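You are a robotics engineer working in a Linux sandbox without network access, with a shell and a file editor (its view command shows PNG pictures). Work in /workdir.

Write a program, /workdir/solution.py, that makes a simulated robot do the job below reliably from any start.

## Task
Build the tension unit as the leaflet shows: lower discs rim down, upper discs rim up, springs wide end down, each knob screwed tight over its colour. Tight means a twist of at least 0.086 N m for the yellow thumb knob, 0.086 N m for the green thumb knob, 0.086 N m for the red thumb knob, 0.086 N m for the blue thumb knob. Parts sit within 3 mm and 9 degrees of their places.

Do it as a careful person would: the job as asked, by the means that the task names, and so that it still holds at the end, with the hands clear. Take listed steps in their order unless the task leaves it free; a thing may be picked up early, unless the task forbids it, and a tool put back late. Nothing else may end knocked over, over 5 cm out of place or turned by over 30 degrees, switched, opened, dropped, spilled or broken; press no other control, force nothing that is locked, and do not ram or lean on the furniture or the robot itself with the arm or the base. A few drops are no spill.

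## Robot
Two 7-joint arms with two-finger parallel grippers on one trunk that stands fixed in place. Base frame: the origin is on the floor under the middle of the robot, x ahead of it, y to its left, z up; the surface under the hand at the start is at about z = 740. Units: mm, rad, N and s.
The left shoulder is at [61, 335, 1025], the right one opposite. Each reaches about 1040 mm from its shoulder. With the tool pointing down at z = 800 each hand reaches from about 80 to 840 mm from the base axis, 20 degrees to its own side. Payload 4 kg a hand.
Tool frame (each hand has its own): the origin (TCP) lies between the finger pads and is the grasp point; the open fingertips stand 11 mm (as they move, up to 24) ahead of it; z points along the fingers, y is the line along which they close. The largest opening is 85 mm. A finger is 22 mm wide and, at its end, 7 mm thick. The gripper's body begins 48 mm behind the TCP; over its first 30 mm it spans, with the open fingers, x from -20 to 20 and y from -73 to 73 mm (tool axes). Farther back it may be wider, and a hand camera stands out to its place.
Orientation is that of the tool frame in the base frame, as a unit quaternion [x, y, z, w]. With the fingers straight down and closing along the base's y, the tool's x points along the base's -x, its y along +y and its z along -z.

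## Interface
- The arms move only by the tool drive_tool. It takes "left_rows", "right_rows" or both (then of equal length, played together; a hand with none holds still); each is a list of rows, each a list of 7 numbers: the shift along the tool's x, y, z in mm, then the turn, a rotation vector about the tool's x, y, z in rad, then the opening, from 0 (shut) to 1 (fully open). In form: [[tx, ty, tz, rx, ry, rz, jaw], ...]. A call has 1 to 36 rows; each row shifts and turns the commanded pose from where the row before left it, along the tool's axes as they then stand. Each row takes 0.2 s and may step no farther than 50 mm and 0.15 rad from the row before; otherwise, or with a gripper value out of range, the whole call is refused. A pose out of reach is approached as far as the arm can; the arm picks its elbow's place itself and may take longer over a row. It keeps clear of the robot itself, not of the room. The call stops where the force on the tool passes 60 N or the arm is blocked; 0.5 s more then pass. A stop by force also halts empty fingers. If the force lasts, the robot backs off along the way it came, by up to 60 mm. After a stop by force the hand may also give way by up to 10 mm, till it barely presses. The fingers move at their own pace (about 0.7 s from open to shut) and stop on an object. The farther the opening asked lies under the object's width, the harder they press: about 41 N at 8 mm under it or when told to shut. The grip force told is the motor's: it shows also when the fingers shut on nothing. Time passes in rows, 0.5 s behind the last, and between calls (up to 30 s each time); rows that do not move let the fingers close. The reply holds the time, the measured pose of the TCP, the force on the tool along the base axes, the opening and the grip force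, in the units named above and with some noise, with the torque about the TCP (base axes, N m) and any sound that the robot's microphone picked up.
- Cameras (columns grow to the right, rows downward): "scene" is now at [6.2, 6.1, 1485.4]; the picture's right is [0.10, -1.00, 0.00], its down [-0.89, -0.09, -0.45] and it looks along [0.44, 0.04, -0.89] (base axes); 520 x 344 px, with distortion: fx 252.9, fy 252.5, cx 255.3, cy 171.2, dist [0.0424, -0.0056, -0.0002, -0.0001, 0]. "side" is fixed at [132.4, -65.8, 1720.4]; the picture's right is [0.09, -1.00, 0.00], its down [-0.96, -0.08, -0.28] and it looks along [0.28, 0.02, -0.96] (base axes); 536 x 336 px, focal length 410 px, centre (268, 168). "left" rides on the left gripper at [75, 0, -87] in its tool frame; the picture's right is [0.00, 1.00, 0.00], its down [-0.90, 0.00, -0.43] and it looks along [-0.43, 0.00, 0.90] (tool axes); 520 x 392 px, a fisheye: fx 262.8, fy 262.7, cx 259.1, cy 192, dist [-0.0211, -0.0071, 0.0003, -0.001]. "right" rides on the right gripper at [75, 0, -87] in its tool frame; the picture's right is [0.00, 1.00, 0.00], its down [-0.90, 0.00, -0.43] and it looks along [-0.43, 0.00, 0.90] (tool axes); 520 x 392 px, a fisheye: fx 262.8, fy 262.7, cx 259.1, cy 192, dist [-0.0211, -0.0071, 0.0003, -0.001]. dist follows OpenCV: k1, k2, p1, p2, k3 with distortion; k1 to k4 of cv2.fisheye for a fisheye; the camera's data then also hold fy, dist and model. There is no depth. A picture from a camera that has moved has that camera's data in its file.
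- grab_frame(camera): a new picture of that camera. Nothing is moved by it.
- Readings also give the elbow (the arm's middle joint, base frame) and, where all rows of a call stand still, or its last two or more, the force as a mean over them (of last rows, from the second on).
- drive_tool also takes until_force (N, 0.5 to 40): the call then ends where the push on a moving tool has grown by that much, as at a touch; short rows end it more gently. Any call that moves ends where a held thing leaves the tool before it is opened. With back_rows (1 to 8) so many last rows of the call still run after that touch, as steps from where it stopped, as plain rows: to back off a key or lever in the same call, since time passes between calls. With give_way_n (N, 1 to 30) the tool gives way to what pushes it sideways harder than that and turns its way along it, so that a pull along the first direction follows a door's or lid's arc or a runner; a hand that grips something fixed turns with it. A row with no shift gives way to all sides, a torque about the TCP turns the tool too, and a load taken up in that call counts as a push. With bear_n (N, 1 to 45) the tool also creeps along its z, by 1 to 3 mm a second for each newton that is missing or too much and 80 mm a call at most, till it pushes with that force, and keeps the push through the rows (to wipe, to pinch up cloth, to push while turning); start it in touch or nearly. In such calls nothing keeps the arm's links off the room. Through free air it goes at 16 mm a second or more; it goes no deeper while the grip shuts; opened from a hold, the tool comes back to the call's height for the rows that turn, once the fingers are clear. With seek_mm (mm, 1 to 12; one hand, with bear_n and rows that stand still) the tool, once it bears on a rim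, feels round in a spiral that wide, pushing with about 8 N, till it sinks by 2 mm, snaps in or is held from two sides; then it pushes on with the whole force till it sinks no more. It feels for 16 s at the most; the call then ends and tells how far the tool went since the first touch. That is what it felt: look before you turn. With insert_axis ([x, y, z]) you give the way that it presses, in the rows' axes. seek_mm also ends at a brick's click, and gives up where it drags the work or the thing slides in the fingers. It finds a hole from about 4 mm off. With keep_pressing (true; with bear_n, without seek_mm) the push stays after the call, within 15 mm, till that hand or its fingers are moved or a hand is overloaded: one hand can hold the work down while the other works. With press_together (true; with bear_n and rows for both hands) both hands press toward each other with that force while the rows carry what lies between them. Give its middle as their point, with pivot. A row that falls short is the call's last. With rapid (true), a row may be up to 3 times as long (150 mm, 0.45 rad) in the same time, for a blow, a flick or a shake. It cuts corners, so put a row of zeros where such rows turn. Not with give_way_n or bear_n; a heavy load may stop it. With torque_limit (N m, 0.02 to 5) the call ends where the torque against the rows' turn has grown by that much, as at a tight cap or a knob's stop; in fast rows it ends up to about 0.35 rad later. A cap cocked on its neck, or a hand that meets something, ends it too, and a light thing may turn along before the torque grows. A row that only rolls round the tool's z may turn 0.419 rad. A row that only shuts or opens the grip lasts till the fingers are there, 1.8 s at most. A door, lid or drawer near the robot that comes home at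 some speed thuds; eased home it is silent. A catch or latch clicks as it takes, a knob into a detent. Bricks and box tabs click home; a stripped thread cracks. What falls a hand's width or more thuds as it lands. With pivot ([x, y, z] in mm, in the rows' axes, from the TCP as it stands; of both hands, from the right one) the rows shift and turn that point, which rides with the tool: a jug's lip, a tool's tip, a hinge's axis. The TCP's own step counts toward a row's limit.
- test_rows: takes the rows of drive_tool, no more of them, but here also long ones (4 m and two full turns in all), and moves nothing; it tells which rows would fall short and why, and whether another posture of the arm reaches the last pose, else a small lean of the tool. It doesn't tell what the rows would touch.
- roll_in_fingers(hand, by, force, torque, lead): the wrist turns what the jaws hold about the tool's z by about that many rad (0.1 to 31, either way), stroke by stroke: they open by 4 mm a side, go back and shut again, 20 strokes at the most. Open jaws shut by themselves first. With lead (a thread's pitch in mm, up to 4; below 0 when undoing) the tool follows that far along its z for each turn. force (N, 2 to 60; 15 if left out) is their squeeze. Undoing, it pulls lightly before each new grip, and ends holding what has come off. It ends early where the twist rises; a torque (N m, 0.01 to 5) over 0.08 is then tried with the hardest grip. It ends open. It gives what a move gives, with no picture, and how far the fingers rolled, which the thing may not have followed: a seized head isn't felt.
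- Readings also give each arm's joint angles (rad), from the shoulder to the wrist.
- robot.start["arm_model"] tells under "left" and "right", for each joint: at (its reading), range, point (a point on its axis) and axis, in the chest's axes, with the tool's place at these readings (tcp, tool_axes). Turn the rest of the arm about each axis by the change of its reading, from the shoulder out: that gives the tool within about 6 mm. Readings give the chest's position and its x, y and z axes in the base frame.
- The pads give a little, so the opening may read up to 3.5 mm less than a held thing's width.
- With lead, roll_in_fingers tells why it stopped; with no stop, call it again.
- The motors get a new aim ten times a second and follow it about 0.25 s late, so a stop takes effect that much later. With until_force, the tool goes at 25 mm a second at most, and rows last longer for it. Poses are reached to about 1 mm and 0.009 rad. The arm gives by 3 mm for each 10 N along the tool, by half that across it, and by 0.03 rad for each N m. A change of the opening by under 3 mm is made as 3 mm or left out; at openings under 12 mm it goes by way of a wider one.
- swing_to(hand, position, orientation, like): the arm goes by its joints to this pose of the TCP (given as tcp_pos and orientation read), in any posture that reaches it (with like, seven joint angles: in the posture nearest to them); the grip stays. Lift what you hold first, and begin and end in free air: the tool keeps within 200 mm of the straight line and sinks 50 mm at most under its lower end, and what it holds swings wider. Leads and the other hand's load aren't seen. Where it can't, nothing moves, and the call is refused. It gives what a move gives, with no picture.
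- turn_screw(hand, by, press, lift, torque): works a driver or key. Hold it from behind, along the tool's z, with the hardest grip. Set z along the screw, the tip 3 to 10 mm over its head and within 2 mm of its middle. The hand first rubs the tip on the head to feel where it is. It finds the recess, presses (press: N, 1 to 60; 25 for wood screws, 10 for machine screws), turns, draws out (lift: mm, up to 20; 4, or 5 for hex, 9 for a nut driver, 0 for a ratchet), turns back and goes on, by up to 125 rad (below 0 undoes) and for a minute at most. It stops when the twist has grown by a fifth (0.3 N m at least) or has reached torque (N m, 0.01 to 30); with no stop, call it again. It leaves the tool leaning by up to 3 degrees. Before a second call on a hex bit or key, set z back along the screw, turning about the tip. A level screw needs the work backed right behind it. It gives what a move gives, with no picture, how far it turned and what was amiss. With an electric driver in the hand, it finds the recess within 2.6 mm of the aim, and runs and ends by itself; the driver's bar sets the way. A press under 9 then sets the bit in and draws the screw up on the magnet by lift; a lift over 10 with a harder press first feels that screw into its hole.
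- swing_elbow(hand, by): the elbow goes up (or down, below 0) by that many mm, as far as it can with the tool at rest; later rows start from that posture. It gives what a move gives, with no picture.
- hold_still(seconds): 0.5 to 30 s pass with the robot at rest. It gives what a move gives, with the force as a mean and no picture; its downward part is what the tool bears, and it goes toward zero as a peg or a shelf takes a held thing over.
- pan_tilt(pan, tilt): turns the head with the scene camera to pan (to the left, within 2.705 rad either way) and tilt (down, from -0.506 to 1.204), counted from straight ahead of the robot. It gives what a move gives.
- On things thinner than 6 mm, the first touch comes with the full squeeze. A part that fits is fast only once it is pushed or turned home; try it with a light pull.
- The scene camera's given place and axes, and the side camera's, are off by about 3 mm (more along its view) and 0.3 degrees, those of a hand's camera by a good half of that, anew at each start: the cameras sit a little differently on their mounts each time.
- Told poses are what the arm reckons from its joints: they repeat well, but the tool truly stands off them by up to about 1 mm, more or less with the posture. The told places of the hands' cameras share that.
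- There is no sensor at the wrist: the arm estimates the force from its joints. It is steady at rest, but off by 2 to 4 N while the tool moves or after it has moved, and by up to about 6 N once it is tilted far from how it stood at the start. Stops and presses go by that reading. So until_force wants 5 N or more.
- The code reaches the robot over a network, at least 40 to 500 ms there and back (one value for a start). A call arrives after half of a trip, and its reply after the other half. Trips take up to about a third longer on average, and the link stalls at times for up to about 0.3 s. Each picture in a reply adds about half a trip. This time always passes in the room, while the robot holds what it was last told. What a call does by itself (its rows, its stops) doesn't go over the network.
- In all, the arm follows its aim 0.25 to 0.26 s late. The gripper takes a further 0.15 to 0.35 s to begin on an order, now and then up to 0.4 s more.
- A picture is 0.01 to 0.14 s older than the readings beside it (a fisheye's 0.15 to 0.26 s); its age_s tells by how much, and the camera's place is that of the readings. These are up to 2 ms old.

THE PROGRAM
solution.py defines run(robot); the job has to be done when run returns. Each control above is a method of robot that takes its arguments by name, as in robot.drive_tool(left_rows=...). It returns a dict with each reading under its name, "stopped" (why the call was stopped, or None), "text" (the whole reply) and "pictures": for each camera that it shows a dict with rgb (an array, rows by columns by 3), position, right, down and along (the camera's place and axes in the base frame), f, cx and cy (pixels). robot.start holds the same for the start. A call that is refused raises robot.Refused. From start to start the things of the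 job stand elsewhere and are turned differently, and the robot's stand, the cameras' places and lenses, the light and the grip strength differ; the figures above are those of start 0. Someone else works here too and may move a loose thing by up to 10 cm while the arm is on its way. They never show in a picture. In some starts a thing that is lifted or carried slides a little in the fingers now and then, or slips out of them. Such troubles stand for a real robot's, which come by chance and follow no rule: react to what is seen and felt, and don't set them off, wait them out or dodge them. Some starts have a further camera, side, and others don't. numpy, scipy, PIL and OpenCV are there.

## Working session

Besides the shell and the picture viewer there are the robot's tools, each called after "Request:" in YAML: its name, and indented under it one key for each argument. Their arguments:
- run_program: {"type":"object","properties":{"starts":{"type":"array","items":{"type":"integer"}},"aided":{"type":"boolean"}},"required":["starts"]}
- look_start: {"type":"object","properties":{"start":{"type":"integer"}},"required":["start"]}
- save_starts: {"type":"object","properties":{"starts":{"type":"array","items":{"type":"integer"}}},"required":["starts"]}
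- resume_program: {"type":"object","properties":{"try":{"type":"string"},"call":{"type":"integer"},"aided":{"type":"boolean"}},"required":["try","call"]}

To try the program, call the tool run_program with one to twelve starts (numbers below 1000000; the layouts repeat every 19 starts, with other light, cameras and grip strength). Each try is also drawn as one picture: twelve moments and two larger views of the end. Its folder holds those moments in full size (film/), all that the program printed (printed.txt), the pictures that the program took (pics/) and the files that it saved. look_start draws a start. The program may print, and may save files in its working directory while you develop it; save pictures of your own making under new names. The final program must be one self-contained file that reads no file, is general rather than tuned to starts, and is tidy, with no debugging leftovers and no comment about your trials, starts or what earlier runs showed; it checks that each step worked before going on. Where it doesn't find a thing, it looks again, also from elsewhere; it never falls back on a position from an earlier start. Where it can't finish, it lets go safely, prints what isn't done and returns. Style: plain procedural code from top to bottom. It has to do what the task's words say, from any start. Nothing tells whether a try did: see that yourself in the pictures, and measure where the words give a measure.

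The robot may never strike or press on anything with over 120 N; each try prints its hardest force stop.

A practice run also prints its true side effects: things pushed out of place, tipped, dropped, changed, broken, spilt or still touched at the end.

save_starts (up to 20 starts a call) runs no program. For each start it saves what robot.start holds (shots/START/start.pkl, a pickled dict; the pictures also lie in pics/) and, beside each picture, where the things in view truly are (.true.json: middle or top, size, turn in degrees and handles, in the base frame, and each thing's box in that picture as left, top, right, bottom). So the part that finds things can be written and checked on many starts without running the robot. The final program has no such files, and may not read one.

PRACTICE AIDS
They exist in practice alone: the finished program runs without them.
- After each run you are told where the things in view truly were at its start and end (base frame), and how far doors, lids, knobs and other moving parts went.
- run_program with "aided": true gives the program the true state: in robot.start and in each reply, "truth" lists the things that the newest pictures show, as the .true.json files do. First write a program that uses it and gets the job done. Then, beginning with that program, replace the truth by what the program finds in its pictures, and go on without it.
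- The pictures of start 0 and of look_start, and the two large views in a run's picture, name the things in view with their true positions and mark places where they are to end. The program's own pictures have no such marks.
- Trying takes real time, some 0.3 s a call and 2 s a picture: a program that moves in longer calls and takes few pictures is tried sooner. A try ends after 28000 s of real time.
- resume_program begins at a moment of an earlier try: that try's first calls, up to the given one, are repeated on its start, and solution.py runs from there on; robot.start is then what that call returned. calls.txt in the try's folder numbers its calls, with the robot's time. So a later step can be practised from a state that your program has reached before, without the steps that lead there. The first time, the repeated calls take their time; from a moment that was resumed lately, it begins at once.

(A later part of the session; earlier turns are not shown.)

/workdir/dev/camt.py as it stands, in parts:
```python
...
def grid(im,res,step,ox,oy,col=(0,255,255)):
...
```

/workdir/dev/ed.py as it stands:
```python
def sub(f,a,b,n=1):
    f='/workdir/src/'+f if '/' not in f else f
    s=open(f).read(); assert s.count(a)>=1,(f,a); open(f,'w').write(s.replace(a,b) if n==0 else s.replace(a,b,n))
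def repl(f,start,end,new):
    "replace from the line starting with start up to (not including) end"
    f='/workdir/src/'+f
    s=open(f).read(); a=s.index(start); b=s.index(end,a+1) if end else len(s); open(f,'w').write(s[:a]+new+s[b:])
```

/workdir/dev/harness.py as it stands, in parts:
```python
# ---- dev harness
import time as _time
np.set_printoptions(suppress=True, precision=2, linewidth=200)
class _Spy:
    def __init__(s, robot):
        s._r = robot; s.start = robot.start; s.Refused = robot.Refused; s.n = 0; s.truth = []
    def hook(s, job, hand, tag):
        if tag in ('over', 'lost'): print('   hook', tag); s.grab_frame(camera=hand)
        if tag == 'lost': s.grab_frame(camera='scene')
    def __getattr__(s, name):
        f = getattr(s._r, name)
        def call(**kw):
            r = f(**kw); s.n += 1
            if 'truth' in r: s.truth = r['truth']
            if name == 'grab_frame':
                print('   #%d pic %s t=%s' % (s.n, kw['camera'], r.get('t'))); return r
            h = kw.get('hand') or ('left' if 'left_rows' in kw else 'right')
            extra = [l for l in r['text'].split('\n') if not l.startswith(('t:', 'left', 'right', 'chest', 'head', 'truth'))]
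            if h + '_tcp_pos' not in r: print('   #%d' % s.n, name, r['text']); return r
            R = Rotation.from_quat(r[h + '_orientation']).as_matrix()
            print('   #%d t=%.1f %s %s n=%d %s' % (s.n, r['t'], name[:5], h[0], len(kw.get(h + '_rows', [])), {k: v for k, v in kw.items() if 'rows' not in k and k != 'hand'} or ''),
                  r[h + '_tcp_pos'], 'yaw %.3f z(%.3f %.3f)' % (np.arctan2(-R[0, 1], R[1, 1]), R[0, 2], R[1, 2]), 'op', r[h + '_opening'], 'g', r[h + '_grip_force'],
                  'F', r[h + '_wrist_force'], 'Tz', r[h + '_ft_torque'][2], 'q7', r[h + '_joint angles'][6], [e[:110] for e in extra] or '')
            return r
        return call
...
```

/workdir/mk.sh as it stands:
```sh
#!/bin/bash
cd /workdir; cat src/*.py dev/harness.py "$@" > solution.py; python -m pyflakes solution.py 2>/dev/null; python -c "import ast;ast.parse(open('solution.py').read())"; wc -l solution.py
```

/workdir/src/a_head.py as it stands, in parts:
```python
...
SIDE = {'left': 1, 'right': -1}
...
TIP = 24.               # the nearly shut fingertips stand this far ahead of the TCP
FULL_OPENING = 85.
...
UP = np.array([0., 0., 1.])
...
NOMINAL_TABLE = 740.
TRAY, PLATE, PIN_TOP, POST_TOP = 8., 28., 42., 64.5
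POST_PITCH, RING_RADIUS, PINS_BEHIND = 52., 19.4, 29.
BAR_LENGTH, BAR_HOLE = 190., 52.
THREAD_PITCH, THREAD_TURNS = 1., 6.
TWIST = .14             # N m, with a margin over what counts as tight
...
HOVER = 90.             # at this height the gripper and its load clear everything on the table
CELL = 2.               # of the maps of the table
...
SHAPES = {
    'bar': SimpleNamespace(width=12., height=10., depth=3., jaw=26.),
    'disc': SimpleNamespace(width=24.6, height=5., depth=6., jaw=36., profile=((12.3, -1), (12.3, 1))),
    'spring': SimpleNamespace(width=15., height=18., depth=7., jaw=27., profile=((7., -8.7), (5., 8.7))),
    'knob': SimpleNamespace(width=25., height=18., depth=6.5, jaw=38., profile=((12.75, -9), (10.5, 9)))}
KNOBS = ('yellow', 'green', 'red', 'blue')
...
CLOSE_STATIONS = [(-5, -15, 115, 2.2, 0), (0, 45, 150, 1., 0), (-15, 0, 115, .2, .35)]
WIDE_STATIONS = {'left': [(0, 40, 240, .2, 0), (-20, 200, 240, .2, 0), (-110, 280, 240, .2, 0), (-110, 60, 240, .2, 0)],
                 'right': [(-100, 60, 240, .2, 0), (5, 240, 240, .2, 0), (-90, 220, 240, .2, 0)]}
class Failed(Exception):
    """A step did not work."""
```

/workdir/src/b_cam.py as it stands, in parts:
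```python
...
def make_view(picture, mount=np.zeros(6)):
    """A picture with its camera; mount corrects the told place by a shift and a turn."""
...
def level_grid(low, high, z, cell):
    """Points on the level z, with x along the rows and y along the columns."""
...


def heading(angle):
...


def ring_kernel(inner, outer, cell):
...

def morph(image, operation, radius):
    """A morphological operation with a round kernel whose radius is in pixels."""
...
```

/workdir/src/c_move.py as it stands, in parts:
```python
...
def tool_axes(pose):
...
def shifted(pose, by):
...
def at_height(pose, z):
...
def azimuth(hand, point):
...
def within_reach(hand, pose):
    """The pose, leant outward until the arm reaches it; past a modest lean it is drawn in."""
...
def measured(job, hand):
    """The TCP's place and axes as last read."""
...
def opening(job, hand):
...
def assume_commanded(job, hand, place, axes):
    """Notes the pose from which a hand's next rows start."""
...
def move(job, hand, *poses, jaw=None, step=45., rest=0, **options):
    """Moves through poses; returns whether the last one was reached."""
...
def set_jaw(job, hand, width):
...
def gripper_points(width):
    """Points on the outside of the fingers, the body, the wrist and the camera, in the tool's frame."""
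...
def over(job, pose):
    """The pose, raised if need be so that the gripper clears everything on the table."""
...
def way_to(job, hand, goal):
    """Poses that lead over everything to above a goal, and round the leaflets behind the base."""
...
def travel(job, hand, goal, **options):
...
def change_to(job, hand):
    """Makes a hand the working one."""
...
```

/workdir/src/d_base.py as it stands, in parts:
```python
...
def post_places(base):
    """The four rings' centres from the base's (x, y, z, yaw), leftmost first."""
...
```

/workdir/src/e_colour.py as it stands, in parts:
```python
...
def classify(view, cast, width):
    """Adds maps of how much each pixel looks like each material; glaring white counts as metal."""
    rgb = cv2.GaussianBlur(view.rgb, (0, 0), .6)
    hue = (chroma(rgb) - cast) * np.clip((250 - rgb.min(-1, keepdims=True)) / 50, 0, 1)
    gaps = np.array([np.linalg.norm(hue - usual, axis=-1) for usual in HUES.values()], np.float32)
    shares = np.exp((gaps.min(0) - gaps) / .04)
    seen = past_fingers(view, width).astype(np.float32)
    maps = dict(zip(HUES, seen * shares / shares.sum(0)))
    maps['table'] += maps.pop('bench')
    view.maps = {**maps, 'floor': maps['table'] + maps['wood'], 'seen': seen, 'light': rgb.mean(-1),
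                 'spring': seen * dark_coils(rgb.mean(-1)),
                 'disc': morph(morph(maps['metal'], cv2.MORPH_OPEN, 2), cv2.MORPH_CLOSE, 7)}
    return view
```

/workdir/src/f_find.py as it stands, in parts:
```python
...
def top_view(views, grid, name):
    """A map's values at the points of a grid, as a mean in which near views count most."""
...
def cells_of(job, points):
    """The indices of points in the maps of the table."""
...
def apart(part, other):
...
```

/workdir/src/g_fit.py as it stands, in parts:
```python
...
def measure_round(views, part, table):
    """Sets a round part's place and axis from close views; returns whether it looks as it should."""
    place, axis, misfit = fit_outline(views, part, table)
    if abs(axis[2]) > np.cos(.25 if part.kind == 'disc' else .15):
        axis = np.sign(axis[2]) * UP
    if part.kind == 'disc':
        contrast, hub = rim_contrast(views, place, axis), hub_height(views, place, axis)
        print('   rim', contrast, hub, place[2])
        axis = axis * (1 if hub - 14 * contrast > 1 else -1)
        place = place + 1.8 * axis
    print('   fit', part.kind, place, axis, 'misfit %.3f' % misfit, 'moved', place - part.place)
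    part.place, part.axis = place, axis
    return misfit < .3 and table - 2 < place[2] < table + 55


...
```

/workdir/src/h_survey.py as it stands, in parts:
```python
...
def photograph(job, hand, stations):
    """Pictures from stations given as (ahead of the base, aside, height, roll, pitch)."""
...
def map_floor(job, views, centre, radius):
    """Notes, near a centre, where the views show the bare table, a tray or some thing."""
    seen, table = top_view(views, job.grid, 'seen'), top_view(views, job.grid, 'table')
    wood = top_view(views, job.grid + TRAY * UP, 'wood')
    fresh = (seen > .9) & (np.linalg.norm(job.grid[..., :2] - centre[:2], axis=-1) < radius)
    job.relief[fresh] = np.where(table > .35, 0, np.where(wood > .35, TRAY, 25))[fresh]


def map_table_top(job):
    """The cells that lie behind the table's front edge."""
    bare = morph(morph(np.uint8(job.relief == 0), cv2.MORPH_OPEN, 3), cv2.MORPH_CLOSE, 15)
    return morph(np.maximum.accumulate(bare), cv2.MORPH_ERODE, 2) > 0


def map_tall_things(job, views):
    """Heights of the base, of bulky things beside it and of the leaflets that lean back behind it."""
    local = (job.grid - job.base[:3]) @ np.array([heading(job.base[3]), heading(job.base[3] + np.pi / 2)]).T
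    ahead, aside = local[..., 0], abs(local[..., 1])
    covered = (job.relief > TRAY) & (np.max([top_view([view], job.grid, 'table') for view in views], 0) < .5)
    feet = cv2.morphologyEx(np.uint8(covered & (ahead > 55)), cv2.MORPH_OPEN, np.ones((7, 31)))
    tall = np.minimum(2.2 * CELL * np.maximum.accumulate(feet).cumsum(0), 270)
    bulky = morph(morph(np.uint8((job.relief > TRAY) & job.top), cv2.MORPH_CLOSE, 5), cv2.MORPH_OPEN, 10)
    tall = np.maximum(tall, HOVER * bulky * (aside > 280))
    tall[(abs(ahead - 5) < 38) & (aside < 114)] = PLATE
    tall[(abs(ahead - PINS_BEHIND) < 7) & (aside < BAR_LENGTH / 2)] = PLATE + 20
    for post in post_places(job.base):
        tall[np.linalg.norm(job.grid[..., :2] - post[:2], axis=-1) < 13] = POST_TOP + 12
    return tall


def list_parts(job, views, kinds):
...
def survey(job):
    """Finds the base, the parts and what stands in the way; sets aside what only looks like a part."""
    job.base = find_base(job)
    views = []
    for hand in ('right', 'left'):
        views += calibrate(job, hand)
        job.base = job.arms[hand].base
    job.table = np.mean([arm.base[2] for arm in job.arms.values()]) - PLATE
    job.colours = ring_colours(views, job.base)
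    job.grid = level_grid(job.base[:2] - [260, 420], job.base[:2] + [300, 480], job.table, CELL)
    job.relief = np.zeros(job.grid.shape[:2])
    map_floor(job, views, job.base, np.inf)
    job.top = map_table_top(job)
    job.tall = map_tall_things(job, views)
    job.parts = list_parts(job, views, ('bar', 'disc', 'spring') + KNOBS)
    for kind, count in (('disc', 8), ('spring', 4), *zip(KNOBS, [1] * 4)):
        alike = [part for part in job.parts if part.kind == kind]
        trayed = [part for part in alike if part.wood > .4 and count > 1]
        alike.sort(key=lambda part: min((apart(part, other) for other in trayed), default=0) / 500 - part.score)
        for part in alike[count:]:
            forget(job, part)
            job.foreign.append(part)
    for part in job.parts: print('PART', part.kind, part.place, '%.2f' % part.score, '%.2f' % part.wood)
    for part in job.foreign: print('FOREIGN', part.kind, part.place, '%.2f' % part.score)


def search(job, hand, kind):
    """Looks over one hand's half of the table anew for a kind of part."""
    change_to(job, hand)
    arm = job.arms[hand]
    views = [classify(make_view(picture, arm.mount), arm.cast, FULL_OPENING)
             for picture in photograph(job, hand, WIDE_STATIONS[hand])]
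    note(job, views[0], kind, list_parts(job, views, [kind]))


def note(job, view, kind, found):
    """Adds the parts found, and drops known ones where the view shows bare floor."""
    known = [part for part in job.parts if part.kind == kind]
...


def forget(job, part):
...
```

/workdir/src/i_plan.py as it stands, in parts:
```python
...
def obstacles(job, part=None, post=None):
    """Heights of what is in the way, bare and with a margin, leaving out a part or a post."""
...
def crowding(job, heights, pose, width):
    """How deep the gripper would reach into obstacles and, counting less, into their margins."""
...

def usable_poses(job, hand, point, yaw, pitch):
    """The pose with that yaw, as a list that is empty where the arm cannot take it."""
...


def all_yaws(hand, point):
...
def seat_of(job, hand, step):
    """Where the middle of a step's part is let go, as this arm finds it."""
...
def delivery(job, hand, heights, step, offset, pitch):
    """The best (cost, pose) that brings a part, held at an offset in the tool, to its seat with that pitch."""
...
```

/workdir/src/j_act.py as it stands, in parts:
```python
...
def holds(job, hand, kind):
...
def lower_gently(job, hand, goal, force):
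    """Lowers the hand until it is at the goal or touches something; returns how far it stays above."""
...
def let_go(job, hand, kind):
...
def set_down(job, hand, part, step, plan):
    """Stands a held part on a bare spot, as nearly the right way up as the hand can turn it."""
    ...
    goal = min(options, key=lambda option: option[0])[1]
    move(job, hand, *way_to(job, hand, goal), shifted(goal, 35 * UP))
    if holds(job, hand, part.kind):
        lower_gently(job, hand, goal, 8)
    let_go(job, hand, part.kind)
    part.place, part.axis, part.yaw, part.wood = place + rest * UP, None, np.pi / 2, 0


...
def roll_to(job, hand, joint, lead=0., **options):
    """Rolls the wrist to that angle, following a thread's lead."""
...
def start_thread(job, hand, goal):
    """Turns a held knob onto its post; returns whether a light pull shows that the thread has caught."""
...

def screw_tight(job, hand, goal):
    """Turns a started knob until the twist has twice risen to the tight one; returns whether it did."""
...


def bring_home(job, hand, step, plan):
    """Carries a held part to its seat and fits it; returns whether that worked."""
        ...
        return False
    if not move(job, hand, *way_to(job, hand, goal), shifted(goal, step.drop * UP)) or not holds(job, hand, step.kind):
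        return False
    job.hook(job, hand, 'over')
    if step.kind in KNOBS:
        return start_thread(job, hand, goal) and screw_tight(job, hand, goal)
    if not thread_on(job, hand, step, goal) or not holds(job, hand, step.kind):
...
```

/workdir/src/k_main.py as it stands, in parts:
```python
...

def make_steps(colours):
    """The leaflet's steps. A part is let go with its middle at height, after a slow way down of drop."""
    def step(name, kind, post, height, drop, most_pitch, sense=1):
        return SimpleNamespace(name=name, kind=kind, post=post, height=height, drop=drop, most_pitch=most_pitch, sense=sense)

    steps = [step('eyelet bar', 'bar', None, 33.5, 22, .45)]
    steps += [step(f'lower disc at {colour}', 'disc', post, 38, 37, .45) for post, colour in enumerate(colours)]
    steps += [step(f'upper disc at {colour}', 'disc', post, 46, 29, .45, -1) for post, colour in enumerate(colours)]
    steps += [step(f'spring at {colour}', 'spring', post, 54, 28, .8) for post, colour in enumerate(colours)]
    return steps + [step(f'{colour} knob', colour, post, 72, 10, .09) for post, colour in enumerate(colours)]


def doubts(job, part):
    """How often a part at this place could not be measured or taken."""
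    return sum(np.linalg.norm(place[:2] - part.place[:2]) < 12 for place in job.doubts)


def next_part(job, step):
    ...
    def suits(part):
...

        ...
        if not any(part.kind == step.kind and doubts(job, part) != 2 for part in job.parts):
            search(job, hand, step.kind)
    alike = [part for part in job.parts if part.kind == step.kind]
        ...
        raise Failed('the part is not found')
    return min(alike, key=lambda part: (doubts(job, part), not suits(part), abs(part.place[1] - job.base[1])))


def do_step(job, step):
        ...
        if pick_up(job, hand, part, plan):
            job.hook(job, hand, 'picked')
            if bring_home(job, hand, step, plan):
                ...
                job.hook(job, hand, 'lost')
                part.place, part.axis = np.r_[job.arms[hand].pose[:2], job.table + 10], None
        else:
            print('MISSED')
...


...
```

```bash
cd /workdir/dev; cat t28.py; cat > e1.py <<'E'
from ed import *
sub('e_colour.py',"""    maps['table'] += maps.pop('bench')
    view.maps = {**maps, 'floor': maps['table'] + maps['wood'], 'seen': seen, 'light': rgb.mean(-1),""",
"""    view.maps = {**maps, 'floor': maps['table'] + maps['bench'] + maps['wood'], 'seen': seen, 'light': rgb.mean(-1),""")
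sub('h_survey.py',"""    seen, table = top_view(views, job.grid, 'seen'), top_view(views, job.grid, 'table')
""","""    seen, table, bench = (top_view(views, job.grid, name) for name in ('seen', 'table', 'bench'))
    table += bench * (job.grid[..., 1] < job.base[1])
""")
repl('h_survey.py','def map_table_top','def map_tall_things','''def from_base(job, points):
    """How far points lie behind the row of posts, and along it from its middle."""
    offsets = points - job.base[:3]
    return offsets @ heading(job.base[3]), abs(offsets @ heading(job.base[3] + np.pi / 2))


def map_table_top(job):
    """The cells behind the table's front edge that the base and its feet leave free."""
    ahead, aside = from_base(job, job.grid)
    bare = morph(morph(np.uint8(job.relief == 0), cv2.MORPH_OPEN, 3), cv2.MORPH_CLOSE, 15)
    return (morph(np.maximum.accumulate(bare), cv2.MORPH_ERODE, 2) > 0) & ((abs(ahead) > 14) | (aside > 136))


''')
sub('h_survey.py',"""    local = (job.grid - job.base[:3]) @ np.array([heading(job.base[3]), heading(job.base[3] + np.pi / 2)]).T
    ahead, aside = local[..., 0], abs(local[..., 1])
""","""    ahead, aside = from_base(job, job.grid)
""")
sub('h_survey.py',"""        trayed = [part for part in alike if part.wood > .4 and count > 1]
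        alike.sort(key=lambda part: min((apart(part, other) for other in trayed), default=0) / 500 - part.score)
""","""        trayed = [part for part in alike if part.wood > .25 and count > 1]
        alike.sort(key=lambda part: min((apart(part, other) for other in trayed), default=0) / 100 - part.score)
""")
sub('a_head.py',"TRAY, PLATE, PIN_TOP, POST_TOP = 8., 28., 42., 64.5","TRAY, ON_PEG, PLATE, POST_TOP = 8., 20., 28., 64.5")
sub('g_fit.py',"""        axis = axis * (1 if hub - 14 * contrast > 1 else -1)
        place = place + 1.8 * axis
""","""        if part.wood > .15 and place[2] > table + ON_PEG - 6 and axis[2] == 1:
            axis = axis * (1 if hub - 7 * contrast - (place[2] - table - ON_PEG) > 2.5 else -1)
            place[2] = table + ON_PEG - 1.5 * axis[2]
        else:
            axis = axis * (1 if hub - 14 * contrast > 1 else -1)
            place = place + 1.8 * axis
""")
sub('k_main.py',"key=lambda part: (doubts(job, part), not suits(part), abs(part.place[1] - job.base[1])))",
 "key=lambda part: (doubts(job, part) + 2.5 * (not suits(part)), abs(part.place[1] - job.base[1])))")
sub('i_plan.py',"def usable_poses",'''def way_with_load(job, hand, kind, goal, front=0):
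    """Poses that bring a held part low over the table to above a goal, at last from that far in front of it."""
    start, gate = job.arms[hand].pose, shifted(goal, -front * heading(job.base[3]))
    way = [start, shifted(start, [min(gate[0] - start[0], 0), 0, 0]), gate]
    heights = np.clip(obstacles(job)[1] + 14, 42, HOVER)
    load = np.outer(np.linspace(-.5, .5, 11), [BAR_LENGTH * (kind == 'bar'), 0, 0]) + TIP * UP
    points = np.r_[gripper_points(SHAPES[kind].width), load]
    level = 0
    for pose in np.concatenate([np.linspace(a, b, 30) for a, b in zip(way, way[1:])]):
        offsets = points @ tool_axes(pose).T
        level = max(level, job.table + (heights[cells_of(job, pose[:3] + offsets)] - offsets[:, 2]).max())
    way = [at_height(pose, level) for pose in way] + [over(job, gate), over(job, goal)] * (front > 0)
    return [within_reach(hand, pose) for pose in way]


def usable_poses''')
sub('j_act.py',"move(job, hand, *way_to(job, hand, goal), shifted(goal, 35 * UP))","move(job, hand, *way_with_load(job, hand, part.kind, goal), shifted(goal, 25 * UP))")
sub('j_act.py',"""    if not move(job, hand, *way_to(job, hand, goal), shifted(goal, step.drop * UP)) or not holds(job, hand, step.kind):
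""","""    way = way_with_load(job, hand, step.kind, goal, 62 + PINS_BEHIND * (step.kind == 'bar'))
    if not move(job, hand, *way, shifted(goal, step.drop * UP)) or not holds(job, hand, step.kind):
""")
E
python e1.py; grep -n PIN_TOP ../src/*.py; python t28.py 016_start1 016_start15 016_start6 016_start12 2>&1 | grep -v "^CAL" | awk '/^PART/{c[$2]++; if($2=="disc"&&$NF<.4) print; next} {print} ' | cut -c1-100 | head -70
```

```text
from lib import *
from types import SimpleNamespace as NS
sys.path.insert(0,'/workdir'); os.chdir('/workdir')
from tr import truth
g=src(); globals().update({k:v for k,v in g.items() if not k.startswith('__')})
ims=[]
def dosurvey(views,b):
    job=NS(table=740,hand='left',arms={h:NS(base=b[h]) for h in b},parts=[],foreign=[],robot=None)
    g['find_base']=lambda job:b['left']
    g['calibrate']=lambda job,h:views[h]
    survey(job)
    H=obstacles(job)[0]; im=cv2.applyColorMap(np.uint8(np.sqrt(H/270)*255),cv2.COLORMAP_TURBO)
    im[~job.top]//=3
    ims.append(im[::-1,::-1]); return job
if __name__=='__main__':
  for run in sys.argv[1:]:
    E,cal=loadrun(run,g); print('=====',run)
    job=dosurvey({h:[getview(e,cal,g) for e in E if e['step']=='survey' and e['hand']==h] for h in cal},{h:cal[h][0] for h in cal})
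    pickle.dump(job,open(f'/workdir/dev/job_{run}.pkl','wb'))
  tile(ims,2)
===== 016_start1
FOREIGN disc [475.58 441.86 758.98] 0.90
FOREIGN disc [475.58 499.86 758.98] 0.89
FOREIGN spring [ 767.58 -204.14  751.98] 0.84
FOREIGN spring [555.58 435.86 751.98] 0.91
FOREIGN spring [555.58 495.86 751.98] 0.94
FOREIGN spring [649.58 507.86 751.98] 0.74
FOREIGN spring [515.58 559.86 751.98] 0.91
FOREIGN spring [533.58 559.86 751.98] 0.89
FOREIGN spring [553.58 565.86 751.98] 0.92
FOREIGN spring [491.58 565.86 751.98] 0.82
FOREIGN spring [705.58 563.86 751.98] 0.82
===== 016_start15
PART disc [545.97 447.9  759.1 ] 0.77 0.38
FOREIGN disc [473.97 539.9  759.1 ] 0.91
FOREIGN disc [473.97 599.9  759.1 ] 0.90
FOREIGN spring [ 361.97 -106.1   752.1 ] 0.74
FOREIGN spring [553.97 535.9  752.1 ] 0.94
FOREIGN spring [553.97 595.9  752.1 ] 0.94
FOREIGN spring [489.97 665.9  752.1 ] 0.93
FOREIGN spring [551.97 665.9  752.1 ] 0.93
===== 016_start6
FOREIGN disc [424.44 541.77 759.59] 0.89
FOREIGN disc [424.44 599.77 759.59] 0.88
FOREIGN spring [ 314.44 -106.23  752.59] 0.76
FOREIGN spring [ 708.44 -102.23  752.59] 0.90
FOREIGN spring [504.44 535.77 752.59] 0.94
FOREIGN spring [504.44 595.77 752.59] 0.94
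FOREIGN spring [500.44 665.77 752.59] 0.93
FOREIGN spring [476.44 665.77 752.59] 0.92
FOREIGN spring [438.44 665.77 752.59] 0.93
===== 016_start12
FOREIGN disc [474.28 393.29 759.17] 0.91
FOREIGN disc [474.28 451.29 759.17] 0.91
FOREIGN disc [566.28 463.29 759.17] 0.65
FOREIGN spring [ 768.28 -256.71  752.17] 0.73
FOREIGN spring [552.28 389.29 752.17] 0.90
FOREIGN spring [554.28 447.29 752.17] 0.94
FOREIGN spring [488.28 513.29 752.17] 0.93
FOREIGN spring [512.28 511.29 752.17] 0.92
FOREIGN spring [524.28 511.29 752.17] 0.92
FOREIGN spring [552.28 517.29 752.17] 0.93
```

View /workdir/v/a.png

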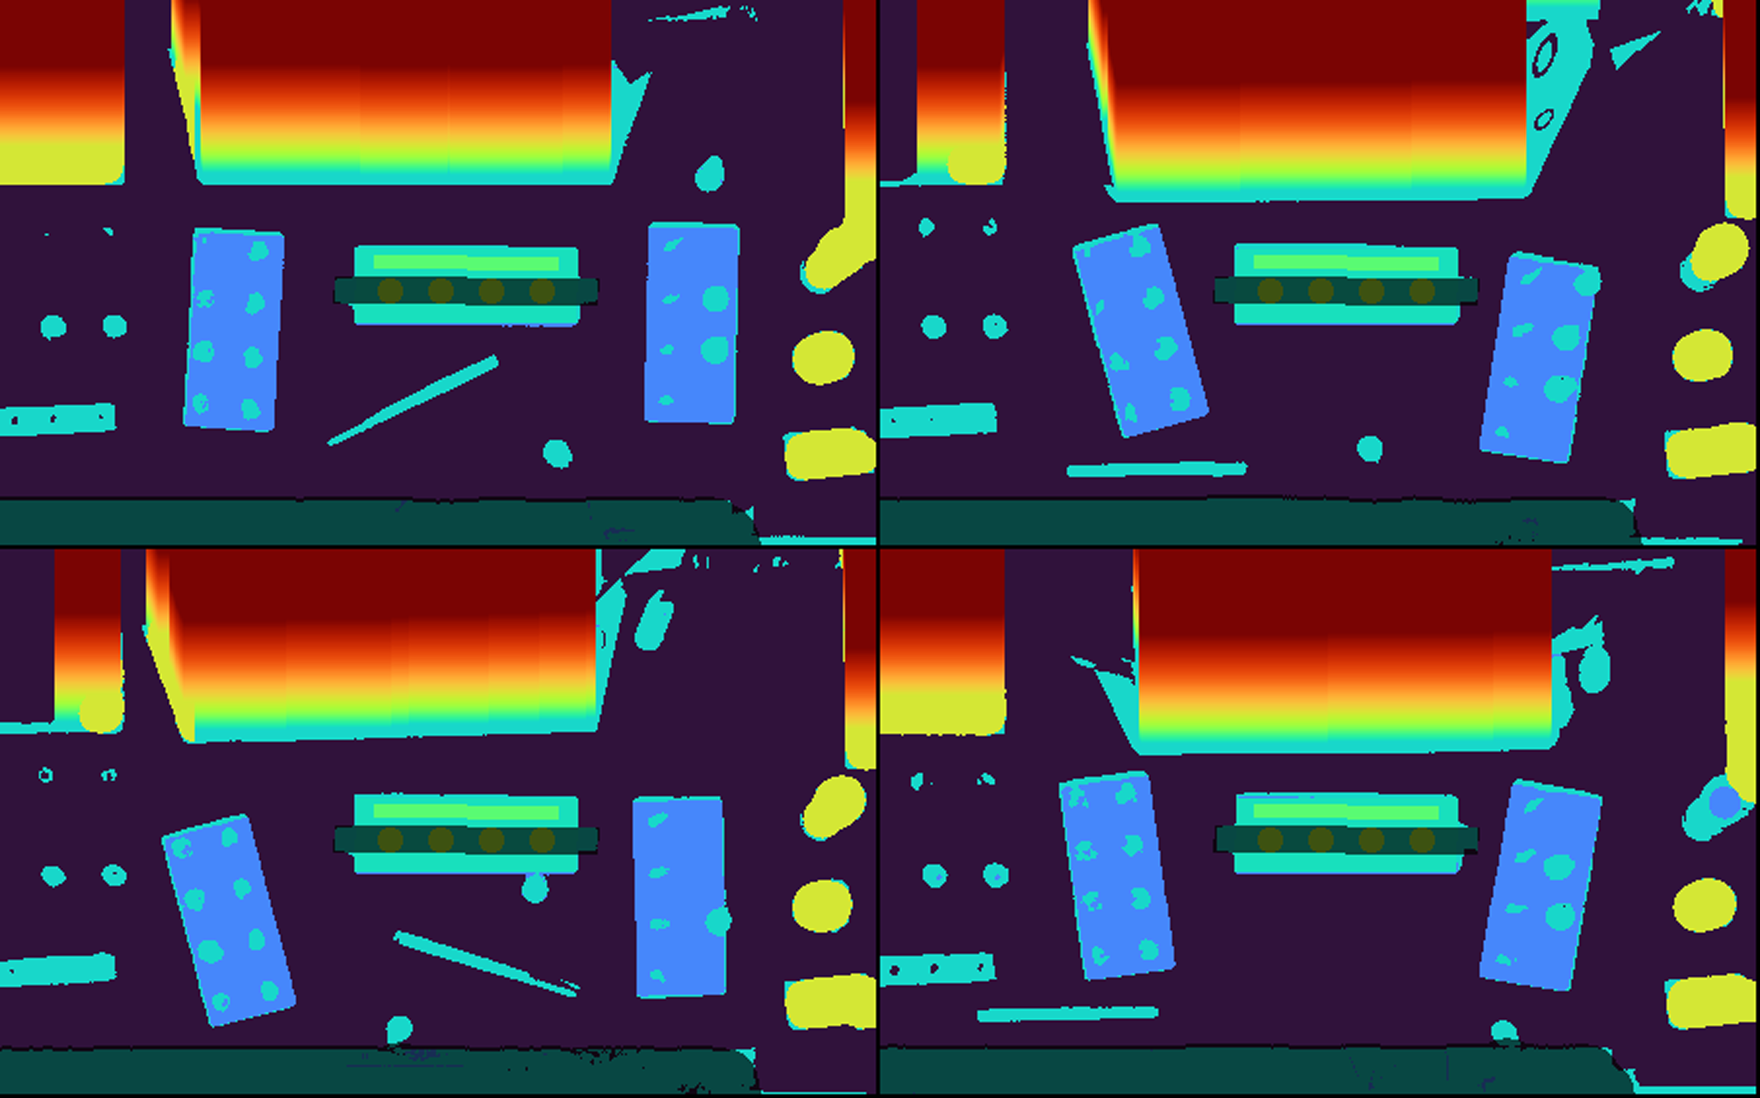

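```bash
cd /workdir/dev; cat > e2.py <<'E'
from ed import *
sub('e_colour.py',"""    view.maps = {**maps, 'floor': maps['table'] + maps['bench'] + maps['wood'], 'seen': seen, 'light': rgb.mean(-1),""",
"""    maps['table'] += maps.pop('bench')
    view.maps = {**maps, 'floor': maps['table'] + maps['wood'], 'seen': seen, 'light': rgb.mean(-1),""")
sub('h_survey.py',"""    seen, table, bench = (top_view(views, job.grid, name) for name in ('seen', 'table', 'bench'))
    table += bench * (job.grid[..., 1] < job.base[1])
""","""    seen, table = top_view(views, job.grid, 'seen'), top_view(views, job.grid, 'table')
""")
sub('h_survey.py',"HOVER * bulky * (aside > 280))","HOVER * np.maximum(bulky * (aside > 280), aside > 410))")
repl('h_survey.py','def search','def note','''def look_from(job, hand, stations):
    arm = job.arms[hand]
    return [classify(make_view(picture, arm.mount), arm.cast, FULL_OPENING) for picture in photograph(job, hand, stations)]


def search(job, hand, kind, stations):
    """Looks over the table anew for a kind of part."""
    change_to(job, hand)
    views = look_from(job, hand, stations)
    map_floor(job, views, job.arms[hand].pose, 150)
    note(job, views[0], kind, list_parts(job, views, [kind]))


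def odd_cells(job, views, base, kind):
    """A grid on the plate, how much its cells fail to show the bare plate, and which of them should."""
    cells = level_grid((-31, -108), (40 if kind == 'bar' else 20, 109), 2, CELL)
    grid = base[:3] + cells @ Rotation.from_rotvec(base[3] * UP).as_matrix().T
    radii = np.linalg.norm(grid[..., :2] - post_places(base)[:, None, None, :2], axis=-1)
    bare = []
    for view in views:
        light, metal, seen = (top_view([view], grid, name) for name in ('light', 'metal', 'seen'))
        white = np.clip((light / np.percentile(light, 80) - .6) / .15, 0, 1) * metal * (radii.min(0) > RING_RADIUS - 2)
        bare.append(white + sum(top_view([view], grid, colour) * (radius < RING_RADIUS + 2)
                                for colour, radius in zip(job.colours, radii)))
    return grid, 1 - np.clip(np.max(bare, 0), 0, 1), np.float32(radii.min(0) > 14)


def spot_on_plate(job, hand, kind):
    """The place of a part that lies loose on the base's plate, or None."""
    grid, odd, free = odd_cells(job, look_from(job, hand, PLATE_STATIONS), job.arms[hand].base, kind)
    kernel = np.ones((4, 70)) / 280 if kind == 'bar' else ring_kernel(0, SHAPES[kind].width / 2 - 1, CELL)
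    score = (cv2.filter2D(odd * free, -1, kernel, borderType=cv2.BORDER_CONSTANT)
             / np.maximum(cv2.filter2D(free, -1, kernel, borderType=cv2.BORDER_CONSTANT), .6))
    print('   stray', score.max(), grid[np.unravel_index(score.argmax(), score.shape)])
    return grid[np.unravel_index(score.argmax(), score.shape)] if score.max() > .4 else None


''')
sub('a_head.py',"WIDE_STATIONS = {","PLATE_STATIONS = [(50, 75, 135, .3, 0), (20, 0, 135, .3, 0), (50, -75, 135, .5, 0)]\nWIDE_STATIONS = {")
s=open('/workdir/src/j_act.py').read()
s+='''

# ---------------------------------------------------------------- lost parts

def clear_plate(job, hand, step):
    """Takes a part that lies loose on the plate to the table; returns whether there was one."""
    place = spot_on_plate(job, hand, step.kind)
    if place is None:
        return False
    shape, heights, options = SHAPES[step.kind], obstacles(job), []
    for yaw in (job.base[3] + np.array([-.5, .5]) * np.pi if step.kind == 'bar' else all_yaws(hand, place)):
        for along in (0, -4, 4, -8, 8):
            for pose in usable_poses(job, hand, place + along * heading(yaw) + (TIP - 1) * UP, yaw, 0):
                cost = sum(crowding(job, heights, pose, width) for width in (shape.jaw, shape.width - 5))
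                options.append((cost + 3 * abs(along) + abs(pose[3] - azimuth(hand, place)), pose))
    goal = min(options, key=lambda option: option[0])[1]
    print('   clear', goal, min(o[0] for o in options))
    travel(job, hand, goal, jaw=shape.jaw)
    if lower_gently(job, hand, goal, 7) > 1:
        move(job, hand, shifted(job.arms[hand].pose, 2 * UP))
    set_jaw(job, hand, 0)
    if opening(job, hand) > 4:
        part = SimpleNamespace(kind=step.kind, place=place)
        set_down(job, hand, part, step, SimpleNamespace(pitch=0, offset=(TIP - shape.height / 2) * UP))
        job.parts.append(part)
    else:
        set_jaw(job, hand, shape.jaw)
    return True


def pinch_at_seat(job, hand, step):
    """Shuts the fingers round a post at the level of a step's part; returns whether the part is there."""
    offset = (TIP + step.feel - step.height) * UP
    goal = delivery(job, hand, obstacles(job, post=seat_of(job, hand, step)), step, offset, 0)[1]
    if goal is None:
        return False
    travel(job, hand, goal, jaw=SHAPES[step.kind].jaw)
    if lower_gently(job, hand, goal, 7) > 2:
        return False
    set_jaw(job, hand, 0)
    return holds(job, hand, step.kind) and opening(job, hand) > SHAPES[step.kind].width - 5


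def recover(job, hand, step):
    """Looks for a part that has left the fingers; returns whether it had fallen onto its post and is now fitted."""
    lost_at = job.arms[hand].pose[:3]
    ahead, aside = from_base(job, lost_at)
    if abs(ahead) < 75 and aside < 150:
        for _ in range(3):
            if not clear_plate(job, hand, step):
                break
    if step.kind != 'bar' and np.linalg.norm((lost_at - seat_of(job, hand, step))[:2]) < 25:
        if pinch_at_seat(job, hand, step) and (step.kind not in KNOBS or screw_on(job, hand, job.arms[hand].pose)):
            let_go(job, hand, step.kind)
            return True
        let_go(job, hand, step.kind)
    toward = SIDE[hand] * (lost_at[1] - job.base[1])
    search(job, hand, step.kind, [(min(ahead, -40), toward + by, 200, .3, 0) for by in (40, -40)])
    return False


'''
open('/workdir/src/j_act.py','w').write(s)
repl('j_act.py','def screw_tight','def bring_home','''def screw_on(job, hand, goal):
    """Starts a held knob and turns it until the twist has twice risen to the tight one; returns whether it started."""
    if not start_thread(job, hand, goal):
        return False
    level, turns, stops = measured(job, hand)[0][2], 0, 0
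    let_go(job, hand, 'knob')
    if job.hook(job, hand, 'screw'): return True
    while turns < 2 * THREAD_TURNS and stops < 2:
        roll_to(job, hand, 0)
        move(job, hand, np.r_[goal[:2], level - THREAD_PITCH * min(turns, THREAD_TURNS), job.arms[hand].pose[3], goal[4:]])
        job.reading = job.robot.roll_in_fingers(hand=hand, by=4 * np.pi, lead=THREAD_PITCH, torque=TWIST)
        assume_commanded(job, hand, *measured(job, hand))
        rolled = float(job.reading['fingers rolled'])
        turns += rolled / (2 * np.pi)
        stops = 0 if not job.reading['stopped'] else stops + 1 if rolled < 1 else 1
        print('   turns', turns, stops)
    if stops < 2 or turns < THREAD_TURNS / 2:
        raise Failed('the knob does not run down its thread')
    return True


''')
sub('j_act.py',"return start_thread(job, hand, goal) and screw_tight(job, hand, goal)","return screw_on(job, hand, goal)")
sub('j_act.py',"""    if holds(job, hand, part.kind):
        lower_gently(job, hand, goal, 8)
    let_go(job, hand, part.kind)
""","""    if opening(job, hand) > 4:
        lower_gently(job, hand, goal, 8)
    set_jaw(job, hand, opening(job, hand) + 12)
""")
repl('k_main.py','def make_steps','def doubts','''def make_steps(colours):
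    """The leaflet's steps. A part is let go with its middle at height, after a slow way down of drop;
    fingertips at the level feel find it on its post."""
    def at_posts(name, kind, **values):
        return [SimpleNamespace(name=f'{name} at {colour}', kind=kind or colour, post=post, **values)
                for post, colour in enumerate(colours)]

    return ([SimpleNamespace(name='eyelet bar', kind='bar', height=33.5, drop=22, most_pitch=.45, sense=1)]
            + at_posts('lower disc', 'disc', height=38, drop=37, feel=30.5, most_pitch=.45, sense=1)
            + at_posts('upper disc', 'disc', height=46, drop=29, feel=39.5, most_pitch=.45, sense=-1)
            + at_posts('spring', 'spring', height=54, drop=28, feel=45, most_pitch=.8, sense=1)
            + at_posts('knob', None, height=72, drop=10, feel=65.5, most_pitch=.09, sense=1))


''')
sub('k_main.py',"search(job, hand, step.kind)","search(job, hand, step.kind, WIDE_STATIONS[hand])")
sub('k_main.py',"""                part.place, part.axis = np.r_[job.arms[hand].pose[:2], job.table + 10], None
""","""                forget(job, part)
                if recover(job, hand, step):
                    return
""")
sub('k_main.py',"job.hook(job, hand, 'picked')","job.hook(job, hand, 'picked', step)")
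E
python e2.py
python - <<'E'
s=open('harness.py').read()
a=s.index('    def hook'); b=s.index('    def __getattr__')
s=s[:a]+'''    def hook(s, job, hand, tag, step=None):
        if tag == 'picked':
            if step.kind == 'disc' and DEV.get('pics', 1): print('   hook picked'); s.grab_frame(camera=hand)
            s.drop = DEV['drop'](step) if 'drop' in DEV else None
        if tag == 'screw': return DEV.get('noscrew')
'''+s[b:]
s=s.replace("s.truth = []","s.truth = []; s.drop = None")
s=s.replace("            r = f(**kw); s.n += 1\n","""            if s.drop is not None and name == 'drive_tool':
                key = [k for k in kw if 'rows' in k][0]; rows = kw[key]; k = s.drop if s.drop < 0 else int(s.drop * len(rows)); s.drop = None
                k = k % len(rows); rows = [list(x) for x in (rows + [[0] * 7] * 3)[:k + 3]]
                for x in rows[k:]: x[6] = .5
                print('   DROP at row', k, 'of', len(kw[key])); f(**{key: rows}); r = f(**{key: [[0] * 7]}); r['stopped'] = 'dropped'; s.n += 2
            else: r = f(**kw); s.n += 1
""")
s=s.replace("import time as _time","import time as _time\nDEV = {}")
open('harness.py','w').write(s)
E
cat > sc1.py <<'E'

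# scenario: forced drops
_rng = None; _count = {}
def _drop(step):
    _count[step.name] = _count.get(step.name, 0) + 1
    if _count[step.name] > 1 or _rng.random() > {'bar': .5, 'disc': .3, 'spring': .5}.get(step.kind, .5): return None
    return -int(_rng.integers(3, 7)) if _rng.random() < .7 else float(_rng.uniform(.15, .7))
DEV.update(drop=_drop, noscrew=True)
_run1 = run
def run(robot):
    global _rng
    _rng = np.random.default_rng(int(robot.start['pictures']['scene']['rgb'].sum())); _run1(robot)
E
cd ..; ./mk.sh dev/sc1.py
```

```text
1299 solution.py
```

Request:
run_program:
  starts: [14,16,17,18]

```text
start 14: the program ran to its end; ended at 441 s after 239 calls; force stops 2, the hardest at 60 N; side effects: none; picture: runs/017_start14/film.png
truly, at the start (base frame, mm): eyelet bar middle [370.0, 120.0, 750.0], turned -66.0 degrees; tension disc middle [334.0, 300.0, 758.0], turned 107.0 degrees; tension disc middle [320.0, 348.0, 761.0], turned 107.0 degrees; tension spring middle [334.0, -45.0, 757.0], turned -94.0 degrees; tension disc middle [384.0, 315.0, 758.0], turned 107.0 degrees; tension disc middle [370.0, 363.0, 761.0], turned 107.0 degrees; tension spring middle [385.0, -49.0, 757.0], turned -94.0 degrees; tension disc middle [434.0, 330.0, 758.0], turned 107.0 degrees; tension disc middle [419.0, 378.0, 761.0], turned 107.0 degrees; tension spring middle [437.0, -52.0, 757.0], turned -94.0 degrees; tension disc middle [484.0, 345.0, 758.0], turned 107.0 degrees; tension disc middle [469.0, 393.0, 761.0], turned 107.0 degrees; tension spring middle [489.0, -56.0, 757.0], turned -94.0 degrees; yellow thumb knob middle [435.0, -118.0, 757.0], turned 52.0 degrees; green thumb knob middle [276.0, 54.0, 749.0], turned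 -143.0 degrees; red thumb knob middle [609.0, -112.0, 749.0], turned 108.0 degrees
truly, at the end (base frame, mm): eyelet bar middle [303.0, 167.0, 750.0], turned 153.0 degrees; tension disc middle [345.0, 245.0, 742.0], turned 47.0 degrees; tension disc middle [361.0, 81.0, 742.0], turned 75.0 degrees; tension spring middle [334.0, -45.0, 757.0], turned -94.0 degrees; tension disc middle [467.0, 218.0, 775.0], turned -11.0 degrees; tension disc middle [369.0, 364.0, 761.0], turned 104.0 degrees; tension spring middle [385.0, -49.0, 757.0], turned -94.0 degrees; tension disc middle [467.0, 167.0, 775.0], turned 90.0 degrees; tension disc middle [419.0, 378.0, 761.0], turned 107.0 degrees; tension spring middle [437.0, -52.0, 757.0], turned -94.0 degrees; tension disc middle [446.0, 152.0, 770.0], turned -149.0 degrees; tension disc middle [469.0, 393.0, 761.0], turned 107.0 degrees; tension spring middle [489.0, -56.0, 757.0], turned -94.0 degrees; yellow thumb knob middle [435.0, -118.0, 757.0], turned 52.0 degrees; green thumb knob middle [276.0, 54.0, 749.0], turned -143.0 degrees; red thumb knob middle [609.0, -112.0, 749.0], turned 108.0 degrees
eft t=None
   near (array([20.  ,  0.  ,  6.45]), 0.92)
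Not done: it did not work in many attempts
   #239 t=440.9 drive l n=19  [290.4, 590.5, 1011.7] yaw 1.443 z(-0.001 0.002) op 35.9 g 0.1 F [1.5, 1.2, 1.2] Tz 0.06 q7 1.703 ['stops so far: 3, the hardest at 60 N']
cpu 34.3
....................................................................................................
....................................................................................................
....................................................................................................
....................................................................................................
....................................................................................................
....................................................................................................
....................................................................................................
....................................................................................................
....................................................................................................
....................................................................................................
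....................................................................................................
....................................................................................................
....................................................................................................
....................................................................................................
....................................................................................................
....................................................................................................
....................................................................................................
....................................................................................................
....................................................................................................
....................................................................................................
....................................................................................................
....................................................................................................

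start 16: the program ran to its end; ended at 379 s after 222 calls; force stops 1, the hardest at 60 N; side effects: none; picture: runs/017_start16/film.png
truly, at the start (base frame, mm): eyelet bar middle [351.0, 206.0, 750.0], turned 114.0 degrees; tension disc middle [367.0, 398.0, 758.0], turned 99.0 degrees; tension disc middle [358.0, 447.0, 761.0], turned 99.0 degrees; tension spring middle [360.0, -3.0, 757.0], turned -87.0 degrees; tension disc middle [418.0, 406.0, 758.0], turned 99.0 degrees; tension disc middle [410.0, 455.0, 761.0], turned 99.0 degrees; tension spring middle [412.0, 0.0, 757.0], turned -87.0 degrees; tension disc middle [469.0, 415.0, 758.0], turned 99.0 degrees; tension disc middle [461.0, 464.0, 761.0], turned 99.0 degrees; tension spring middle [464.0, 2.0, 757.0], turned -87.0 degrees; tension disc middle [520.0, 423.0, 758.0], turned 99.0 degrees; tension disc middle [512.0, 472.0, 761.0], turned 99.0 degrees; tension spring middle [516.0, 5.0, 757.0], turned -87.0 degrees; yellow thumb knob middle [467.0, -48.0, 757.0], turned -87.0 degrees; green thumb knob middle [303.0, 77.0, 749.0], turned 132.0 degrees; red thumb knob middle [535.0, 68.0, 749.0], turned -20.0 degrees
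truly, at the end (base frame, mm): 
[-0. -0. -1.] misfit 0.390 moved [  2.13   7.94 -16.04]
Not done: it did not work in many attempts
   #222 t=379.2 drive l n=10  [290.3, 589.4, 1009.9] yaw 1.442 z(0.002 0.004) op 35.9 g 0.1 F [1.5, -0.9, -0.8] Tz 0.03 q7 2.45 ['stops so far: 1, the hardest at 60 N']
cpu 32.5
....................................................................................................
....................................................................................................
....................................................................................................
....................................................................................................
....................................................................................................
....................................................................................................
....................................................................................................
....................................................................................................
....................................................................................................
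....................................................................................................
....................................................................................................
....................................................................................................
....................................................................................................
....................................................................................................
....................................................................................................
....................................................................................................
....................................................................................................
....................................................................................................
....................................................................................................
....................................................................................................
....................................................................................................
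....................................................................................................

start 17: the program ran to its end; ended at 318 s after 169 calls; force stops 0; side effects: none; picture: runs/017_start17/film.png
truly, at the start (base frame, mm): eyelet bar middle [410.0, 174.0, 750.0], turned 86.0 degrees; tension disc middle [353.0, 379.0, 758.0], turned 71.0 degrees; tension disc middle [369.0, 426.0, 761.0], turned 71.0 degrees; tension spring middle [392.0, -46.0, 757.0], turned -91.0 degrees; tension disc middle [402.0, 362.0, 758.0], turned 71.0 degrees; tension disc middle [418.0, 410.0, 761.0], turned 71.0 degrees; tension spring middle [444.0, -47.0, 757.0], turned -91.0 degrees; tension disc middle [452.0, 346.0, 758.0], turned 71.0 degrees; tension disc middle [468.0, 393.0, 761.0], turned 71.0 degrees; tension spring middle [496.0, -48.0, 757.0], turned -91.0 degrees; tension disc middle [501.0, 329.0, 758.0], turned 71.0 degrees; tension disc middle [517.0, 377.0, 761.0], turned 71.0 degrees; tension spring middle [548.0, -49.0, 757.0], turned -91.0 degrees; yellow thumb knob middle [495.0, -98.0, 757.0], turned -91.0 degrees; green thumb knob middle [362.0, 120.0, 749.0], turned -29.0 degrees; red thumb knob middle [642.0, -126.0, 749.0], turned 166.0 degrees
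truly, at the end (base frame, mm): eyelet bar middle [546.0, 140.0, 778.0], turned 90.0 degrees; tension disc middle [392.0, 75.0, 742.0], turned -27.0 degrees; tension disc middle [368.0, 427.0, 761.0], turned 71.0 degrees; tension spring middle [392.0, -46.0, 757.0], turned -91.0 degrees; tension disc middle [517.0, 114.0, 775.0], turned 54.0 degrees; tension disc middle [417.0, 411.0, 761.0], turned 72.0 degrees; tension spring middle [444.0, -47.0, 757.0], turned -91.0 degrees; tension disc middle [365.0, 35.0, 742.0], turned -161.0 degrees; tension disc middle [466.0, 394.0, 761.0], turned 71.0 degrees; tension spring middle [496.0, -48.0, 757.0], turned -91.0 degrees; tension disc middle [517.0, 219.0, 775.0], turned 68.0 degrees; tension disc middle [522.0, 383.0, 759.0], turned 102.0 degrees; tension spring middle [548.0, -49.0, 757.0], turned -91.0 degrees; yellow thumb knob middle [495.0, -98.0, 757.0], turned -91.0 degrees; green thumb knob middle [362.0, 120.0, 749.0], turned -29.0 degrees; red thumb knob middle [642.0, -126.0, 749.0], turned 166.0 degrees
9) op 36.8 g 0.0 F [-1.6, 1.5, -1.0] Tz -0.2 q7 -1.738 
   #168 pic left t=None
   near None
Not done: it did not work in many attempts
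   #169 t=317.9 drive l n=29  [290.3, 589.3, 1010.0] yaw 1.443 z(-0.001 0.004) op 36.8 g 0.1 F [-0.2, -0.2, -0.8] Tz -0.2 q7 1.717 
cpu 28.9
....................................................................................................
....................................................................................................
....................................................................................................
....................................................................................................
....................................................................................................
....................................................................................................
....................................................................................................
....................................................................................................
....................................................................................................
....................................................................................................
....................................................................................................
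....................................................................................................
....................................................................................................
....................................................................................................
....................................................................................................
....................................................................................................
....................................................................................................
....................................................................................................
....................................................................................................
....................................................................................................
....................................................................................................
....................................................................................................

start 18: the program ran to its end; ended at 1230 s after 632 calls; force stops 0; side effects: none; picture: runs/017_start18/film.png
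truly, at the start (base frame, mm): eyelet bar middle [387.0, 80.0, 750.0], turned 100.0 degrees; tension disc middle [368.0, 279.0, 758.0], turned 98.0 degrees; tension disc middle [361.0, 329.0, 761.0], turned 98.0 degrees; tension spring middle [399.0, -90.0, 757.0], turned -90.0 degrees; tension disc middle [420.0, 287.0, 758.0], turned 98.0 degrees; tension disc middle [413.0, 336.0, 761.0], turned 98.0 degrees; tension spring middle [451.0, -90.0, 757.0], turned -90.0 degrees; tension disc middle [471.0, 294.0, 758.0], turned 98.0 degrees; tension disc middle [464.0, 343.0, 761.0], turned 98.0 degrees; tension spring middle [503.0, -90.0, 757.0], turned -90.0 degrees; tension disc middle [523.0, 301.0, 758.0], turned 98.0 degrees; tension disc middle [516.0, 350.0, 761.0], turned 98.0 degrees; tension spring middle [555.0, -90.0, 757.0], turned -90.0 degrees; yellow thumb knob middle [503.0, -140.0, 757.0], turned -90.0 degrees; green thumb knob middle [343.0, -169.0, 749.0], turned -146.0 degrees; red thumb knob middle [646.0, -112.0, 749.0], turned -88.0 degrees
truly, at the end (base frame, mm): eyelet bar middle [425.0, 163.0, 750.0], turned 68.0 degrees; tension disc middle [371.0, 21.0, 742.0], turned -64.0 degrees; tension disc middle [371.0, 21.0, 747.0], turned -100.0 degrees; tension spring middle [517.0, 116.0, 785.0], turned 4.0 degrees; tension disc middle [379.0, 103.0, 742.0], turned 56.0 degrees; tension disc middle [377.0, 104.0, 747.0], turned -54.0 degrees; tension spring middle [517.0, 64.0, 788.0], turned -76.0 degrees; tension disc middle [518.0, 64.0, 775.0], turned -1.0 degrees; tension disc middle [517.0, 64.0, 780.0], turned -18.0 degrees; tension spring middle [370.0, 22.0, 755.0], turned 175.0 degrees; tension disc middle [517.0, 12.0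, 775.0], turned 97.0 degrees; tension disc middle [517.0, 12.0, 780.0], turned 91.0 degrees; tension spring middle [516.0, 12.0, 788.0], turned 2.0 degrees; yellow thumb knob middle [517.0, 168.0, 811.0], turned 167.0 degrees; green thumb knob middle [517.0, 116.0, 811.0], turned 156.0 degrees; red thumb knob middle [388.0, -46.0, 752.0], turned -90.0 degrees
 press of base, trunk or arm so far: 39 N', 'stops so far: 2']
   #632 t=1229.6 drive r n=20  [292.4, -590.5, 1008.5] yaw -1.443 z(-0.004 0.001) op 38.1 g 0.1 F [-0.4, 0.7, 0.6] Tz -0.15 q7 2.662 ['hardest press of base, trunk or arm so far: 39 N', 'stops so far: 2']
cpu 75.4
....................................................................................................
....................................................................................................
....................................................................................................
....................................................................................................
....................................................................................................
....................................................................................................
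....................................................................................................
....................................................................................................
....................................................................................................
....................................................................................................
....................................................................................................
....................................................................................................
....................................................................................................
....................................................................................................
....................................................................................................
....................................................................................................
....................................................................................................
....................................................................................................
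....................................................................................................
....................................................................................................
....................................................................................................
....................................................................................................
```

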